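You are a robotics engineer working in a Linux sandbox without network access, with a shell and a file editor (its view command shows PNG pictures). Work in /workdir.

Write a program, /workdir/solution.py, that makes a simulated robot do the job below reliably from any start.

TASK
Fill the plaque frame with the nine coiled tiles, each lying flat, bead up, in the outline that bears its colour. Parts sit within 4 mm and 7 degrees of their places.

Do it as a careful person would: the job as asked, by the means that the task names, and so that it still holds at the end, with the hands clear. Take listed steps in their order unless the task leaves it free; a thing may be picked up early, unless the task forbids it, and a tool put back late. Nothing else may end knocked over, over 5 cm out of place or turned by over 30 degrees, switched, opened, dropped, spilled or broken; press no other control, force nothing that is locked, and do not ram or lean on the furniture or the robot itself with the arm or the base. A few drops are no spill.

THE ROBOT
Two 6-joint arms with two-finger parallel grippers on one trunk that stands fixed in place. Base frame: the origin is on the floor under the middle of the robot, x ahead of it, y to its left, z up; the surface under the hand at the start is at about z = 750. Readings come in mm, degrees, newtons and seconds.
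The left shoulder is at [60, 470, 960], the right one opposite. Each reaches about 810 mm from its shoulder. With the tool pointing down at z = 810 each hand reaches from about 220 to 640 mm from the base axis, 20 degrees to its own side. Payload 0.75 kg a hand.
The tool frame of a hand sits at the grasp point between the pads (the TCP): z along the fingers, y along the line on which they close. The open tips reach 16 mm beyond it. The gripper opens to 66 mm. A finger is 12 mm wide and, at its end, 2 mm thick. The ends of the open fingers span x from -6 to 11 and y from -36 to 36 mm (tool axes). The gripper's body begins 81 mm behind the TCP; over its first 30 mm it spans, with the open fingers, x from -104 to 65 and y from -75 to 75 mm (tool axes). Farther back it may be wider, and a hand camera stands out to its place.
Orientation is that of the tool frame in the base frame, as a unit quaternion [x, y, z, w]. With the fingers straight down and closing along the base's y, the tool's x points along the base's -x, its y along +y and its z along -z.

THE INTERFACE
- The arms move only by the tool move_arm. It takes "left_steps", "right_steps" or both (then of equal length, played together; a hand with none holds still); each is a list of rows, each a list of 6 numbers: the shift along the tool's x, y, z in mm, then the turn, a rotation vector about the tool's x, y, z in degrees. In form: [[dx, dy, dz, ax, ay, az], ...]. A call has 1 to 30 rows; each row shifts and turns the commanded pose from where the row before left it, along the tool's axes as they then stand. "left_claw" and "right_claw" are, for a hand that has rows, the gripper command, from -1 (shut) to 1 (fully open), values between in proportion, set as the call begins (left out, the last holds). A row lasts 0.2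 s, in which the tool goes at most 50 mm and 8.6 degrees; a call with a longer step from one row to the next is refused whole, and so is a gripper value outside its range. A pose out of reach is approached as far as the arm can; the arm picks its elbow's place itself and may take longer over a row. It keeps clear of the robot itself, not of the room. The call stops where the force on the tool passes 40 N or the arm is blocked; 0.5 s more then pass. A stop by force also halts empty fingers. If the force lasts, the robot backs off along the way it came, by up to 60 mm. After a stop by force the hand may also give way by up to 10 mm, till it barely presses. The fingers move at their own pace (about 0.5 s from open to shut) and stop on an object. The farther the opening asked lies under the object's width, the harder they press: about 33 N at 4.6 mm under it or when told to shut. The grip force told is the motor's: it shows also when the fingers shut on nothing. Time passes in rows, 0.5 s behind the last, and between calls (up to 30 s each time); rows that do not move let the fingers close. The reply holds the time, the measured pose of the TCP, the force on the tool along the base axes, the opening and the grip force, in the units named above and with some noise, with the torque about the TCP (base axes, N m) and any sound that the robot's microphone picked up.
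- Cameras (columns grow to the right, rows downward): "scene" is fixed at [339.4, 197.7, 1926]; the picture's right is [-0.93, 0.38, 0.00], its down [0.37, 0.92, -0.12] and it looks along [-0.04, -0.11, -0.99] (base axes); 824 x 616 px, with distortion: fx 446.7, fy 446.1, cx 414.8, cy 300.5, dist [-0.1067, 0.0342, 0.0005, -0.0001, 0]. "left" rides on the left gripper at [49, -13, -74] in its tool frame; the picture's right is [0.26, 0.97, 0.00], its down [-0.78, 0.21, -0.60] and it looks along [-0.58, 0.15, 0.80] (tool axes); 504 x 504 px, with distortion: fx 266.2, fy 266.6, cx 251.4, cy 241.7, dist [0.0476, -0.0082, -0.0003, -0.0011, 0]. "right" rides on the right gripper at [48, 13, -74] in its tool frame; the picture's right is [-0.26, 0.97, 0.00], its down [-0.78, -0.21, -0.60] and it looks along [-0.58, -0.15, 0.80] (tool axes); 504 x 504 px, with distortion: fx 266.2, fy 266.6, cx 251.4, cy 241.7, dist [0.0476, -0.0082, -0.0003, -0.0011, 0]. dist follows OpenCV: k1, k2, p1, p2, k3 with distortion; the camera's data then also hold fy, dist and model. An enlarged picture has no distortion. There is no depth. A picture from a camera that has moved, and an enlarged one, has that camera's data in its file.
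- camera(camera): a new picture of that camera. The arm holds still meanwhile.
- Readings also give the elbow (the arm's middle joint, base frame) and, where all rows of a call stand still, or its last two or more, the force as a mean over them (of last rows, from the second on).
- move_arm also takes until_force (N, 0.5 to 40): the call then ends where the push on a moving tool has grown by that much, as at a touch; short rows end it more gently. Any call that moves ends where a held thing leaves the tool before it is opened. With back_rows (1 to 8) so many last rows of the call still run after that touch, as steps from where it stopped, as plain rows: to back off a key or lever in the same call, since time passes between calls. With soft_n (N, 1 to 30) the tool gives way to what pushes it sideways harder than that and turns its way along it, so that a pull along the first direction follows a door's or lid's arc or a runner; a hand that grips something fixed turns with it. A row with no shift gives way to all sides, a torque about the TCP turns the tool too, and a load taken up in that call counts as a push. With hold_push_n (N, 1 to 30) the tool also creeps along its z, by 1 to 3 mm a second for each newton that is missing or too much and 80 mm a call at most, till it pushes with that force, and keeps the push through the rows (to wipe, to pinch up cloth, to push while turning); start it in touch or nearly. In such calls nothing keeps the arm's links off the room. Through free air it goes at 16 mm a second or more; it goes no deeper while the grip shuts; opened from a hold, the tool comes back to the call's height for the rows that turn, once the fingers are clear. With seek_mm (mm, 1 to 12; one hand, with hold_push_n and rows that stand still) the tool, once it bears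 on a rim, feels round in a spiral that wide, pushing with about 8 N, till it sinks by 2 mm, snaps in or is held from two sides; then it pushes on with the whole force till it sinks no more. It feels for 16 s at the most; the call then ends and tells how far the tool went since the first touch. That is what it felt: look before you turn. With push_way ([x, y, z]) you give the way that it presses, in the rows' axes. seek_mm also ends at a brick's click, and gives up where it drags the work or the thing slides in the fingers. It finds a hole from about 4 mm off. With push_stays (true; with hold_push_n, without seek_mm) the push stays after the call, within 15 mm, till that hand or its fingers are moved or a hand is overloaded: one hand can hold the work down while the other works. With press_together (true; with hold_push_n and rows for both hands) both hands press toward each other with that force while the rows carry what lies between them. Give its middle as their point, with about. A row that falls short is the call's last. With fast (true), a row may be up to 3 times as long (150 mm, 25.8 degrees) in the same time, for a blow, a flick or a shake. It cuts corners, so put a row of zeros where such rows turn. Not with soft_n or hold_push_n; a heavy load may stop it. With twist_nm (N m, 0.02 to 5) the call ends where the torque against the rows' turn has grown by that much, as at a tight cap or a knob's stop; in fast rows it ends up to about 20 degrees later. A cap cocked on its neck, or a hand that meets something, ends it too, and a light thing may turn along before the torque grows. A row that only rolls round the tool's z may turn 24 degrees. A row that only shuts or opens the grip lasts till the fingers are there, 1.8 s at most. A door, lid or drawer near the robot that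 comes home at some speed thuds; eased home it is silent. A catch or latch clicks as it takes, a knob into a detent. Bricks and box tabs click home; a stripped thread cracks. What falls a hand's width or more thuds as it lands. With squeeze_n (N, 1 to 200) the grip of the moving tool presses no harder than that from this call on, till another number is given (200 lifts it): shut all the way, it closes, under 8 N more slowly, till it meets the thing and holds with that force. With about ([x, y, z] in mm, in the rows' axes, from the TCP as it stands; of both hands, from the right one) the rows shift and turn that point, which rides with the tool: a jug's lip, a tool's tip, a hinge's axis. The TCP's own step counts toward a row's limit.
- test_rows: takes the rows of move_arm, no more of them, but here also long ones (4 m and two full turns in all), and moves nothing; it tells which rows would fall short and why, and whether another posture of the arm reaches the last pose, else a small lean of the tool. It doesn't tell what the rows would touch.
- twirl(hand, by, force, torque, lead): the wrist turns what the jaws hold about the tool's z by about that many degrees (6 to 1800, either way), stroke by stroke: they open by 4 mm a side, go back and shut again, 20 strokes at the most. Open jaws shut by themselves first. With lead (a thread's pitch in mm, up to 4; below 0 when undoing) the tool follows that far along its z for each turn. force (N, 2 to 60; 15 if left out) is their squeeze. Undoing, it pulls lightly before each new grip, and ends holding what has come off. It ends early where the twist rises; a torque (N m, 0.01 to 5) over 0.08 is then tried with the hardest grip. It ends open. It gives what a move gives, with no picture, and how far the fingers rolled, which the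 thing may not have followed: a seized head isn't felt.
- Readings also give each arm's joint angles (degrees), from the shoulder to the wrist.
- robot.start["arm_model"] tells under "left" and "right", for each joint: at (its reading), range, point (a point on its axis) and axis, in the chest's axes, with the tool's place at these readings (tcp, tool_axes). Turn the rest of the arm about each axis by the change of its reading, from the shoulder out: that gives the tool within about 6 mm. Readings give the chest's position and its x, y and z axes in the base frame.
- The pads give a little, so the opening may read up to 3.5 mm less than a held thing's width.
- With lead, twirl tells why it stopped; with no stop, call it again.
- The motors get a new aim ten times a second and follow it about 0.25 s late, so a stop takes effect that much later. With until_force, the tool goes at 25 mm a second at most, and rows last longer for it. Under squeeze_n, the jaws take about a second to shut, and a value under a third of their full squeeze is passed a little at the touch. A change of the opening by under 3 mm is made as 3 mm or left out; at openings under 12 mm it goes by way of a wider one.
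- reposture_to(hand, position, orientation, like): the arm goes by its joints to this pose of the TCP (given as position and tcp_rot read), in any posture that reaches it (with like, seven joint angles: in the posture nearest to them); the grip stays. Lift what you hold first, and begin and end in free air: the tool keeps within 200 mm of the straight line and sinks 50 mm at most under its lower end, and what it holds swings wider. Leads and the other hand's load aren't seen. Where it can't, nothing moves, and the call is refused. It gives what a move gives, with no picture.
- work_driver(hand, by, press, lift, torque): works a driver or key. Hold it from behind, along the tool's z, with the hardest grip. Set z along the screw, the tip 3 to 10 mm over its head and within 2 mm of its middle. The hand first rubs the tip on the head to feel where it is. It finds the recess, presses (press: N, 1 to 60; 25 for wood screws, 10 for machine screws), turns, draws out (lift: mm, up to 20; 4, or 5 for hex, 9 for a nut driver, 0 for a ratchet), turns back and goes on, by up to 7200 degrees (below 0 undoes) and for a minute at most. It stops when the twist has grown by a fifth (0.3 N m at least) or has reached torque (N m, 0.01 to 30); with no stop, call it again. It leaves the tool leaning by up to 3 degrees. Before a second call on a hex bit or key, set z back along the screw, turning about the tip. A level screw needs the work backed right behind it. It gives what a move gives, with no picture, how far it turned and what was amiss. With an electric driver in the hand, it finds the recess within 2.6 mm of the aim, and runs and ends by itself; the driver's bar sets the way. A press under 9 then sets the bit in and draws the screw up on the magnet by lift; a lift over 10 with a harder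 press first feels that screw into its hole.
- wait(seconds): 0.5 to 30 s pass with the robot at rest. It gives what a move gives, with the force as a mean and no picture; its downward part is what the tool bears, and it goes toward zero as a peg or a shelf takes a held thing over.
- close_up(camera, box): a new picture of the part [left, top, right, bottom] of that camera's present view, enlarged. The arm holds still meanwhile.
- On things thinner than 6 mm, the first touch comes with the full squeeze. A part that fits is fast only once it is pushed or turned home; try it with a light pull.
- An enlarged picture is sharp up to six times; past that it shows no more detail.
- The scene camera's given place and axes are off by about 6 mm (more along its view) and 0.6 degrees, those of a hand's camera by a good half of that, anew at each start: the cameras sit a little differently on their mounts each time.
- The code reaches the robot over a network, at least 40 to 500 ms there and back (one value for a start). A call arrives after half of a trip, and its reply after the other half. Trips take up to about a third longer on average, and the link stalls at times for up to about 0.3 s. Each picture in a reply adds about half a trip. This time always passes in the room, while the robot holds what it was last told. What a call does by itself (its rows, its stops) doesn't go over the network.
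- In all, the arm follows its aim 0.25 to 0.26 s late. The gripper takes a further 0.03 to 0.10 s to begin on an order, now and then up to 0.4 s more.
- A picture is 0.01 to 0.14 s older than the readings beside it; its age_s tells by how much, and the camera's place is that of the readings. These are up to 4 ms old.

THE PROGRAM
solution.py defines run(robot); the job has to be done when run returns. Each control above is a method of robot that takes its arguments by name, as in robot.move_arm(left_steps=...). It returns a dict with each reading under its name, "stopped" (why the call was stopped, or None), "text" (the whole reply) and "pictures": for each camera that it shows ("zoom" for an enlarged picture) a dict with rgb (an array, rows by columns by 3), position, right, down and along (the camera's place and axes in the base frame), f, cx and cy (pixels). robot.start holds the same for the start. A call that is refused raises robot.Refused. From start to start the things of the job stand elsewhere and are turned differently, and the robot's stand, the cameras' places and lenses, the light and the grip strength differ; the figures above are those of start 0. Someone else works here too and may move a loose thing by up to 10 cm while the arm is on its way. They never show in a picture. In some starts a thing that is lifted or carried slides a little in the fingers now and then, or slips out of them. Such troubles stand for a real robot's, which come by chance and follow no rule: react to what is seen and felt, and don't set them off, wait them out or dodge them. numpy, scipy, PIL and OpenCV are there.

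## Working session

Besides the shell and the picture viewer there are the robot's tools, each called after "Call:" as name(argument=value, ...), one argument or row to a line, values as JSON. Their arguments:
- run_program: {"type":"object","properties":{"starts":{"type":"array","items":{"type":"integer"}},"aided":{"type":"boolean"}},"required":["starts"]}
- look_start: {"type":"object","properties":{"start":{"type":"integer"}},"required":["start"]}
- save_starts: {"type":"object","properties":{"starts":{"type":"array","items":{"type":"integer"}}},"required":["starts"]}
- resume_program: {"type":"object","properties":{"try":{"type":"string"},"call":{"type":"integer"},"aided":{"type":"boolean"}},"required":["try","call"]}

Start 0 reads:
clock: 0.0
left_position: [286.8, 34.2, 1046.3]
left_tcp_rot: [0.003, 1.0, 0.008, -0.003]
left_contact_force: [-0.7, 0.3, 0.3]
left_moment: [0.0, 0.01, -0.03]
left_grip_width: 66.1
left_gripper_force: 0.0
left_joint angles: [62.5, 29.5, 0.0, 50.1, 0.0, 101.4, 62.2]
left_elbow: [152.1, 292.9, 1192.2]
right_position: [402.7, -433.8, 1085.0]
right_tcp_rot: [-0.001, 1.0, 0.001, -0.007]
right_contact_force: [-0.5, 0.3, 0.0]
right_moment: [0.02, -0.05, 0.02]
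right_grip_width: 66.1
right_gripper_force: 0.1
right_joint angles: [5.9, -2.2, 0.0, 87.9, 0.2, 95.1, 5.8]
right_elbow: [108.0, -465.1, 1262.0]
chest position: [-0.1, 0.1, 959.9]
chest axes: [[1.0, -0.0002, 0.0], [0.0002, 1.0, 0.0], [0.0, 0.0, 1.0]]
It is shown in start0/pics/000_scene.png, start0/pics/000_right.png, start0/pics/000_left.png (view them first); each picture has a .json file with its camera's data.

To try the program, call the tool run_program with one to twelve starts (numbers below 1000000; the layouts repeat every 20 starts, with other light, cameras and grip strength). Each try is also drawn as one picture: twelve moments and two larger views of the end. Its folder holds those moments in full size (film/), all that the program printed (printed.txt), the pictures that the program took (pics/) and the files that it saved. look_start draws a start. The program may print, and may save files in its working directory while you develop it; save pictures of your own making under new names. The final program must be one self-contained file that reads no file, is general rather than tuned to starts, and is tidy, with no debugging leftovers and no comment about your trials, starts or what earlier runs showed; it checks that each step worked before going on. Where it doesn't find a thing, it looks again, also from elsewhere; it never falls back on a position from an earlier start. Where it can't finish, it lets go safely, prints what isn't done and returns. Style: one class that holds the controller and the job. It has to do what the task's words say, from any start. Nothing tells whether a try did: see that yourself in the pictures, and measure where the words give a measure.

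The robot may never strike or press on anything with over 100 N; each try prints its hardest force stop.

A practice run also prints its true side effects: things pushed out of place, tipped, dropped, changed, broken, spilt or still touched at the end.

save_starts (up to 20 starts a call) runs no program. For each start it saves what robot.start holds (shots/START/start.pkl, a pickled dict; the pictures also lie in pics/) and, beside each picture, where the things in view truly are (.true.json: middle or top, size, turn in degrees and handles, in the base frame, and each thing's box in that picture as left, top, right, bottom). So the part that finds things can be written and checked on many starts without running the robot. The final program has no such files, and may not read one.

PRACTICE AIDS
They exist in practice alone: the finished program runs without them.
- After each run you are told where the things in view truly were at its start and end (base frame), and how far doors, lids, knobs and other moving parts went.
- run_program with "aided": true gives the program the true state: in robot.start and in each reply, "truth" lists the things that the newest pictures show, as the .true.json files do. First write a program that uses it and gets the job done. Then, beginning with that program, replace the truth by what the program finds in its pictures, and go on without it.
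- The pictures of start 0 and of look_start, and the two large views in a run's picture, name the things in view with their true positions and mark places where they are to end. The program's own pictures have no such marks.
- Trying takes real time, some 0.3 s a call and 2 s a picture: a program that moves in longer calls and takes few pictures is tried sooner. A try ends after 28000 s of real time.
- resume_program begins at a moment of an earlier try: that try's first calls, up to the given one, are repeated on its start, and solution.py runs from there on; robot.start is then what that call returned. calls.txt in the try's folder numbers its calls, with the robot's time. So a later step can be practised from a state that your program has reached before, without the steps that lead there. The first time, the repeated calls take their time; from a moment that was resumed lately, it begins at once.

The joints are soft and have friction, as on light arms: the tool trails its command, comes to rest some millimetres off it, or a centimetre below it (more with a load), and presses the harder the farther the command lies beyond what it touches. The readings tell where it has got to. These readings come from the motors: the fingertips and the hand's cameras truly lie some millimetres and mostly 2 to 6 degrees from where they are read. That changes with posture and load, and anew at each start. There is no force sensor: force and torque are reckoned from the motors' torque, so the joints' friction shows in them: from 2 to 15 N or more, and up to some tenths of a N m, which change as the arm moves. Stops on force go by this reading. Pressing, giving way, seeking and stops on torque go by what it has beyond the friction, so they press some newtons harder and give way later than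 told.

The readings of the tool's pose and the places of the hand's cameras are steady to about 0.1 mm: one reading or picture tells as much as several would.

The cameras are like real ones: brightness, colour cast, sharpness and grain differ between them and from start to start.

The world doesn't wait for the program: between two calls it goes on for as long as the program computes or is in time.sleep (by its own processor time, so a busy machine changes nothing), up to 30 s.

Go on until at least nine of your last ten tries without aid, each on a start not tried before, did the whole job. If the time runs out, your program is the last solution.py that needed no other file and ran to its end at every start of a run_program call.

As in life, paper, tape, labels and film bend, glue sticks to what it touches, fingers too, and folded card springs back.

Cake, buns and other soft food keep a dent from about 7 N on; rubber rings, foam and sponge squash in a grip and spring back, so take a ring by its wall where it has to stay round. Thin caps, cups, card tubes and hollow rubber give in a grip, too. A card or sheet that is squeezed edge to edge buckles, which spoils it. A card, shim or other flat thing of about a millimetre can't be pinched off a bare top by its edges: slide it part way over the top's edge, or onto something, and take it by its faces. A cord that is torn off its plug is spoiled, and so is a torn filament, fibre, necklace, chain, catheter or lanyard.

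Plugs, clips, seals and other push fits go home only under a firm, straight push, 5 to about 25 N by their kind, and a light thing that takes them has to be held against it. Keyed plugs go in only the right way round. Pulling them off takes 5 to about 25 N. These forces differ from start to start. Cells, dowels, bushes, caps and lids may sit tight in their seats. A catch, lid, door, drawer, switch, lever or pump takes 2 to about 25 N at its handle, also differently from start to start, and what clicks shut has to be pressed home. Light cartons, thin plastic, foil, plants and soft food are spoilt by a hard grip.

```bash
cd /workdir; ls -laR . | head -50; for f in start0/pics/*.json; do echo $f; cat $f; echo; done; nproc; free -g; python3 -c "import cv2, numpy, scipy, PIL; print(cv2.__version__, numpy.__version__, scipy.__version__, PIL.__version__)"; pip list 2>/dev/null
```

```text
.:
total 16
drwxr-xr-x  4 agent agent 4096 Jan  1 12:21 .
drwxr-xr-x 22 root  root  4096 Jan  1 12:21 ..
drwxr-xr-x  2 agent agent 4096 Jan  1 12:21 pics
drwxr-xr-x  3 agent agent 4096 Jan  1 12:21 start0

./pics:
total 8
drwxr-xr-x 2 agent agent 4096 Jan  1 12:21 .
drwxr-xr-x 4 agent agent 4096 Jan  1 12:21 ..

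./start0:
total 12
drwxr-xr-x 3 agent agent 4096 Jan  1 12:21 .
drwxr-xr-x 4 agent agent 4096 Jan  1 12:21 ..
drwxr-xr-x 2 agent agent 4096 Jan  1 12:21 pics

./start0/pics:
total 1392
drwxr-xr-x 2 agent agent   4096 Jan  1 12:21 .
drwxr-xr-x 3 agent agent   4096 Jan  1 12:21 ..
-rw-r--r-- 1 agent agent    274 Jan  1  1970 000_left.json
-rw-r--r-- 1 agent agent 349630 Jan  1  1970 000_left.png
-rw-r--r-- 1 agent agent    278 Jan  1  1970 000_right.json
-rw-r--r-- 1 agent agent 327352 Jan  1  1970 000_right.png
-rw-r--r-- 1 agent agent    273 Jan  1  1970 000_scene.json
-rw-r--r-- 1 agent agent 724771 Jan  1  1970 000_scene.png
start0/pics/000_left.json
{"position": [239.2, 20.4, 1121.6], "right": [-0.2519, 0.9676, 0.0175], "down": [0.7809, 0.1925, 0.5943], "along": [0.5717, 0.1633, -0.804], "f": 266.2, "cx": 251.4, "cy": 241.7, "fy": 266.6, "dist": [0.0476, -0.0082, -0.0003, -0.0011, 0], "model": "radial", "age_s": 0.025}
start0/pics/000_right.json
{"position": [355.0, -420.3, 1159.5], "right": [0.2537, 0.9673, -0.0013], "down": [0.7845, -0.205, 0.5852], "along": [0.5657, -0.1495, -0.8109], "f": 266.2, "cx": 251.4, "cy": 241.7, "fy": 266.6, "dist": [0.0476, -0.0082, -0.0003, -0.0011, 0], "model": "radial", "age_s": 0.036}
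start0/pics/000_scene.json
{"position": [339.4, 197.7, 1926.0], "right": [-0.9268, 0.3756, 0.0], "down": [0.373, 0.9204, -0.1173], "along": [-0.0441, -0.1087, -0.9931], "f": 446.7, "cx": 414.8, "cy": 300.5, "fy": 446.1, "dist": [-0.1067, 0.0342, 0.0005, -0.0001, 0], "model": "radial", "age_s": 0.04}
2
               total        used        free      shared  buff/cache   available
Mem:               3           0           3           0           0           3
Swap:              0           0           0
4.12.0 2.3.5 1.16.1 12.3.0
```

View /workdir/start0/pics/000_scene.png

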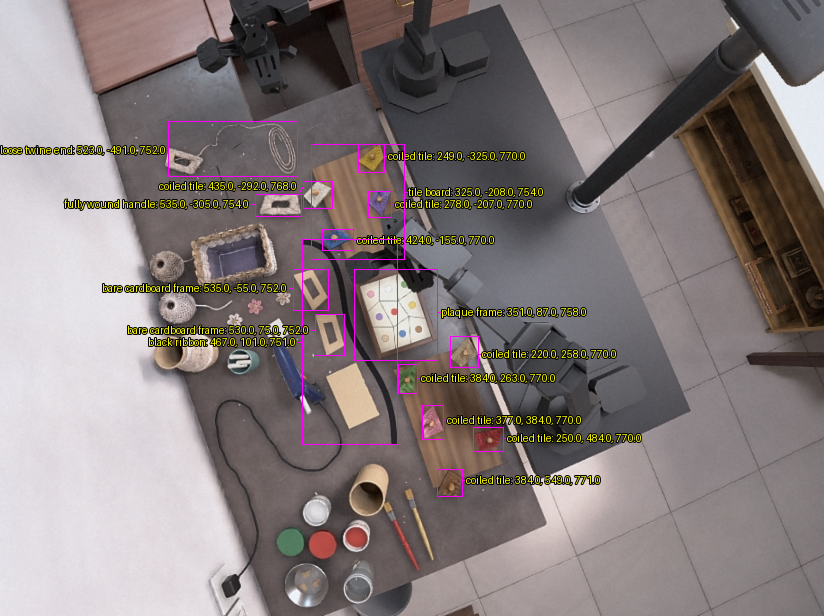

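View /workdir/start0/pics/000_left.png

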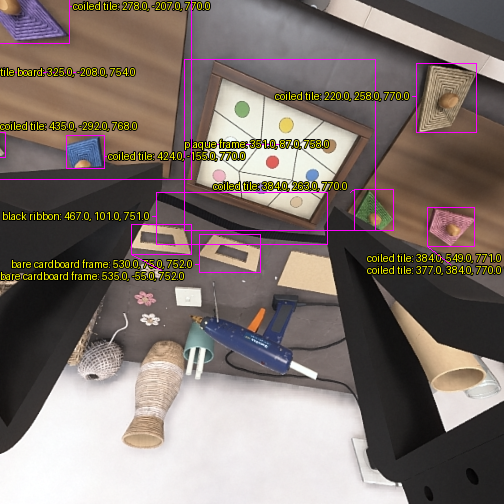

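View /workdir/start0/pics/000_right.png

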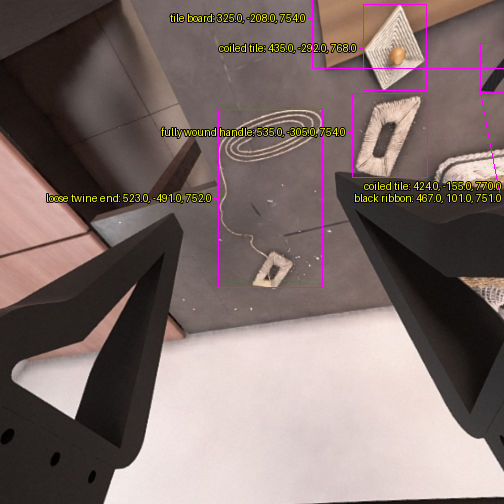

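Call:
save_starts(
  starts=[0,1,2,3,4,5,6,7,8,9,10,11,12,13,14,15,16,17,18,19],
)

```text
shots/0: start.pkl, pics/000_scene.true.json, pics/000_right.true.json, pics/000_left.true.json
shots/1: start.pkl, pics/000_scene.true.json, pics/000_right.true.json, pics/000_left.true.json
shots/2: start.pkl, pics/000_scene.true.json, pics/000_right.true.json, pics/000_left.true.json
shots/3: start.pkl, pics/000_scene.true.json, pics/000_right.true.json, pics/000_left.true.json
shots/4: start.pkl, pics/000_scene.true.json, pics/000_right.true.json, pics/000_left.true.json
shots/5: start.pkl, pics/000_scene.true.json, pics/000_right.true.json, pics/000_left.true.json
shots/6: start.pkl, pics/000_scene.true.json, pics/000_right.true.json, pics/000_left.true.json
shots/7: start.pkl, pics/000_scene.true.json, pics/000_right.true.json, pics/000_left.true.json
shots/8: start.pkl, pics/000_scene.true.json, pics/000_right.true.json, pics/000_left.true.json
shots/9: start.pkl, pics/000_scene.true.json, pics/000_right.true.json, pics/000_left.true.json
shots/10: start.pkl, pics/000_scene.true.json, pics/000_right.true.json, pics/000_left.true.json
shots/11: start.pkl, pics/000_scene.true.json, pics/000_right.true.json, pics/000_left.true.json
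shots/12: start.pkl, pics/000_scene.true.json, pics/000_right.true.json, pics/000_left.true.json
shots/13: start.pkl, pics/000_scene.true.json, pics/000_right.true.json, pics/000_left.true.json
shots/14: start.pkl, pics/000_scene.true.json, pics/000_right.true.json, pics/000_left.true.json
shots/15: start.pkl, pics/000_scene.true.json, pics/000_right.true.json, pics/000_left.true.json
shots/16: start.pkl, pics/000_scene.true.json, pics/000_right.true.json, pics/000_left.true.json
shots/17: start.pkl, pics/000_scene.true.json, pics/000_right.true.json, pics/000_left.true.json
shots/18: start.pkl, pics/000_scene.true.json, pics/000_right.true.json, pics/000_left.true.json
shots/19: start.pkl, pics/000_scene.true.json, pics/000_right.true.json, pics/000_left.true.json
```

```bash
cd /workdir; ls shots/0 shots/0/pics; cat shots/0/pics/000_scene.true.json; echo; python3 -c "
import pickle
s=pickle.load(open('shots/0/start.pkl','rb'))
for k,v in s.items():
    if k=='pictures':
        for c,p in v.items():
            print(c,{a:(b.shape if hasattr(b,'shape') and b.ndim>1 else b) for a,b in p.items()})
    else: print(k,repr(v))
"
```

```text
shots/0:
pics
start.pkl

shots/0/pics:
000_left.json
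000_left.png
000_left.true.json
000_right.json
000_right.png
000_right.true.json
000_scene.json
000_scene.png
000_scene.true.json
{"time_s": 0.0, "things": [{"name": "plaque frame", "centre": [351.0, 87.0, 758.0], "size": [211.0, 163.0, 16.0], "yaw": -93.0, "tilt": 0, "foot_top_z": [750.0, 766.0], "box": [354, 269, 437, 360]}, {"name": "coiled tile", "centre": [384.0, 549.0, 771.0], "size": [68.0, 56.0, 25.0], "yaw": -123.0, "tilt": 12, "foot_top_z": [750.0, 792.0], "box": [437, 469, 462, 496]}, {"name": "coiled tile", "centre": [249.0, -325.0, 770.0], "size": [80.0, 52.0, 25.0], "yaw": 18.0, "tilt": 0, "foot_top_z": [758.0, 783.0], "box": [358, 144, 384, 172]}, {"name": "coiled tile", "centre": [384.0, 263.0, 770.0], "size": [68.0, 52.0, 25.0], "yaw": 76.0, "tilt": 0, "foot_top_z": [758.0, 783.0], "box": [398, 364, 417, 393]}, {"name": "coiled tile", "centre": [424.0, -155.0, 770.0], "size": [68.0, 58.0, 25.0], "yaw": -164.0, "tilt": 11, "foot_top_z": [750.0, 790.0], "box": [322, 229, 353, 250]}, {"name": "coiled tile", "centre": [250.0, 484.0, 770.0], "size": [75.0, 59.0, 25.0], "yaw": 160.0, "tilt": 0, "foot_top_z": [758.0, 783.0], "box": [473, 427, 503, 451]}, {"name": "coiled tile", "centre": [435.0, -292.0, 768.0], "size": [68.0, 62.0, 25.0], "yaw": -141.0, "tilt": 10, "foot_top_z": [748.0, 788.0], "box": [303, 181, 332, 208]}, {"name": "coiled tile", "centre": [220.0, 258.0, 770.0], "size": [72.0, 51.0, 25.0], "yaw": -153.0, "tilt": 0, "foot_top_z": [758.0, 783.0], "box": [450, 336, 478, 367]}, {"name": "coiled tile", "centre": [278.0, -207.0, 770.0], "size": [75.0, 51.0, 25.0], "yaw": -138.0, "tilt": 0, "foot_top_z": [758.0, 783.0], "box": [368, 191, 391, 217]}, {"name": "coiled tile", "centre": [377.0, 384.0, 770.0], "size": [69.0, 54.0, 25.0], "yaw": 91.0, "tilt":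 0, "foot_top_z": [758.0, 783.0], "box": [422, 405, 443, 439]}, {"name": "black ribbon", "centre": [467.0, 101.0, 751.0], "corners": [[510.0, -191.0, 751.0], [488.0, 402.0, 751.0], [473.0, 408.0, 751.0], [481.0, -172.0, 751.0]], "top_z": 751.0, "own_corners": [[447.0, 311.0, 751.0], [447.0, -102.0, 751.0], [517.0, -177.0, 751.0], [488.0, 402.0, 751.0]], "lies_open": 1.0, "box": [302, 239, 397, 444]}, {"name": "loose twine end", "centre": [523.0, -491.0, 752.0], "corners": [[792.0, -553.0, 760.0], [474.0, -386.0, 751.0], [455.0, -514.0, 751.0], [792.0, -553.0, 760.0]], "top_z": 761.0, "box": [168, 121, 297, 176]}, {"name": "fully wound handle", "centre": [535.0, -305.0, 754.0], "size": [113.0, 53.0, 9.0], "yaw": -22.0, "tilt": 0, "foot_top_z": [750.0, 759.0], "box": [255, 194, 301, 216]}, {"name": "tile board", "centre": [325.0, -208.0, 754.0], "size": [320.0, 190.0, 8.0], "yaw": -90.0, "tilt": 0, "foot_top_z": [750.0, 758.0], "box": [311, 144, 404, 259]}, {"name": "bare cardboard frame", "centre": [530.0, 75.0, 752.0], "size": [111.0, 51.0, 4.0], "yaw": -95.0, "tilt": 0, "foot_top_z": [750.0, 753.0], "box": [315, 314, 344, 355]}, {"name": "bare cardboard frame", "centre": [535.0, -55.0, 752.0], "size": [111.0, 51.0, 4.0], "yaw": -82.0, "tilt": 0, "foot_top_z": [750.0, 753.0], "box": [293, 269, 328, 310]}]}
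stopped None
text 'clock: 0.0\nleft_position: [286.8, 34.2, 1046.3]\nleft_tcp_rot: [0.003, 1.0, 0.008, -0.003]\nleft_contact_force: [-0.7, 0.3, 0.3]\nleft_moment: [0.0, 0.01, -0.03]\nleft_grip_width: 66.1\nleft_gripper_force: 0.0\nleft_joint angles: [62.5, 29.5, 0.0, 50.1, 0.0, 101.4, 62.2]\nleft_elbow: [152.1, 292.9, 1192.2]\nright_position: [402.7, -433.8, 1085.0]\nright_tcp_rot: [-0.001, 1.0, 0.001, -0.007]\nright_contact_force: [-0.5, 0.3, 0.0]\nright_moment: [0.02, -0.05, 0.02]\nright_grip_width: 66.1\nright_gripper_force: 0.1\nright_joint angles: [5.9, -2.2, 0.0, 87.9, 0.2, 95.1, 5.8]\nright_elbow: [108.0, -465.1, 1262.0]\nchest position: [-0.1, 0.1, 959.9]\nchest axes: [[1.0, -0.0002, 0.0], [0.0002, 1.0, 0.0], [0.0, 0.0, 1.0]]'
clock 0.0
left_position [286.8, 34.2, 1046.3]
left_tcp_rot [0.003, 1.0, 0.008, -0.003]
left_contact_force [-0.7, 0.3, 0.3]
left_moment [0.0, 0.01, -0.03]
left_grip_width 66.1
left_gripper_force 0.0
left_joint angles [62.5, 29.5, 0.0, 50.1, 0.0, 101.4, 62.2]
left_elbow [152.1, 292.9, 1192.2]
right_position [402.7, -433.8, 1085.0]
right_tcp_rot [-0.001, 1.0, 0.001, -0.007]
right_contact_force [-0.5, 0.3, 0.0]
right_moment [0.02, -0.05, 0.02]
right_grip_width 66.1
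right_gripper_force 0.1
right_joint angles [5.9, -2.2, 0.0, 87.9, 0.2, 95.1, 5.8]
right_elbow [108.0, -465.1, 1262.0]
chest position [-0.1, 0.1, 959.9]
chest axes [[1.0, -0.0002, 0.0], [0.0002, 1.0, 0.0], [0.0, 0.0, 1.0]]
scene {'position': array([ 339.4,  197.7, 1926. ]), 'right': array([-0.9268,  0.3756,  0.    ]), 'down': array([ 0.373 ,  0.9204, -0.1173]), 'along': array([-0.0441, -0.1087, -0.9931]), 'f': 446.7, 'cx': 414.8, 'cy': 300.5, 'fy': 446.1, 'dist': array([-1.067e-01,  3.420e-02,  5.000e-04, -1.000e-04,  0.000e+00]), 'model': 'radial', 'age_s': 0.04, 'rgb': (616, 824, 3)}
right {'position': array([ 355. , -420.3, 1159.5]), 'right': array([ 0.2537,  0.9673, -0.0013]), 'down': array([ 0.7845, -0.205 ,  0.5852]), 'along': array([ 0.5657, -0.1495, -0.8109]), 'f': 266.2, 'cx': 251.4, 'cy': 241.7, 'fy': 266.6, 'dist': array([ 0.0476, -0.0082, -0.0003, -0.0011,  0.    ]), 'model': 'radial', 'age_s': 0.036, 'rgb': (504, 504, 3)}
left {'position': array([ 239.2,   20.4, 1121.6]), 'right': array([-0.2519,  0.9676,  0.0175]), 'down': array([0.7809, 0.1925, 0.5943]), 'along': array([ 0.5717,  0.1633, -0.804 ]), 'f': 266.2, 'cx': 251.4, 'cy': 241.7, 'fy': 266.6, 'dist': array([ 0.0476, -0.0082, -0.0003, -0.0011,  0.    ]), 'model': 'radial', 'age_s': 0.025, 'rgb': (504, 504, 3)}
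arm_model {'left': {'at': [62.53, 29.53, 0.0, 50.07, -0.02, 101.39, 62.19], 'range': [[-175.0, 175.0], [-104.0, 70.0], [0.0, 0.0], [2.0, 178.0], [-175.0, 175.0], [-105.0, 126.0], [-175.0, 175.0]], 'point': [[60.0, 470.0, -48.0], [60.0, 470.0, 0.0], [60.0, 470.0, 0.0], [152.1, 292.8, 231.7], [242.8, 118.3, 267.8], [288.2, 31.0, 285.9], [287.4, 32.7, 181.1]], 'axis': [[0.0, 0.0, -1.0], [0.8873, 0.4613, 0.0], [0.0, 0.0, 0.0], [0.8873, 0.4613, 0.0], [-0.4537, 0.8727, -0.1806], [0.8872, 0.4613, 0.0003], [0.0077, -0.0154, 0.9999]], 'slides': [False, False, False, False, False, False, False], 'tcp': [286.7, 34.1, 86.2], 'tool_axes': [[-1.0, 0.0051, 0.0069], [0.0052, 0.9999, 0.0154], [-0.0069, 0.0154, -0.9999]]}, 'right': {'at': [5.9, -2.16, 0.0, 87.86, 0.19, 95.12, 5.78], 'range': [[-175.0, 175.0], [-104.0, 70.0], [0.0, 0.0], [2.0, 178.0], [-175.0, 175.0], [-105.0, 126.0], [-175.0, 175.0]], 'point': [[60.0, -470.0, -48.1], [60.0, -470.0, 0.0], [60.0, -470.0, 0.0], [108.0, -465.0, 302.0], [306.3, -444.5, 317.0], [405.5, -434.3, 324.5], [404.0, -434.1, 219.8]], 'axis': [[0.0, 0.0, 1.0], [-0.1028, 0.9947, 0.0], [0.0, 0.0, 0.0], [-0.1028, 0.9947, 0.0], [0.9919, 0.1025, 0.075], [-0.1031, 0.9947, 0.0033], [-0.0146, 0.0018, -0.9999]], 'slides': [False, False, False, False, False, False, False], 'tcp': [402.7, -433.9, 124.8], 'tool_axes': [[-0.9999, -0.0016, 0.0138], [-0.0015, 1.0, 0.0018], [-0.0138, 0.0018, -0.9999]]}}
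```

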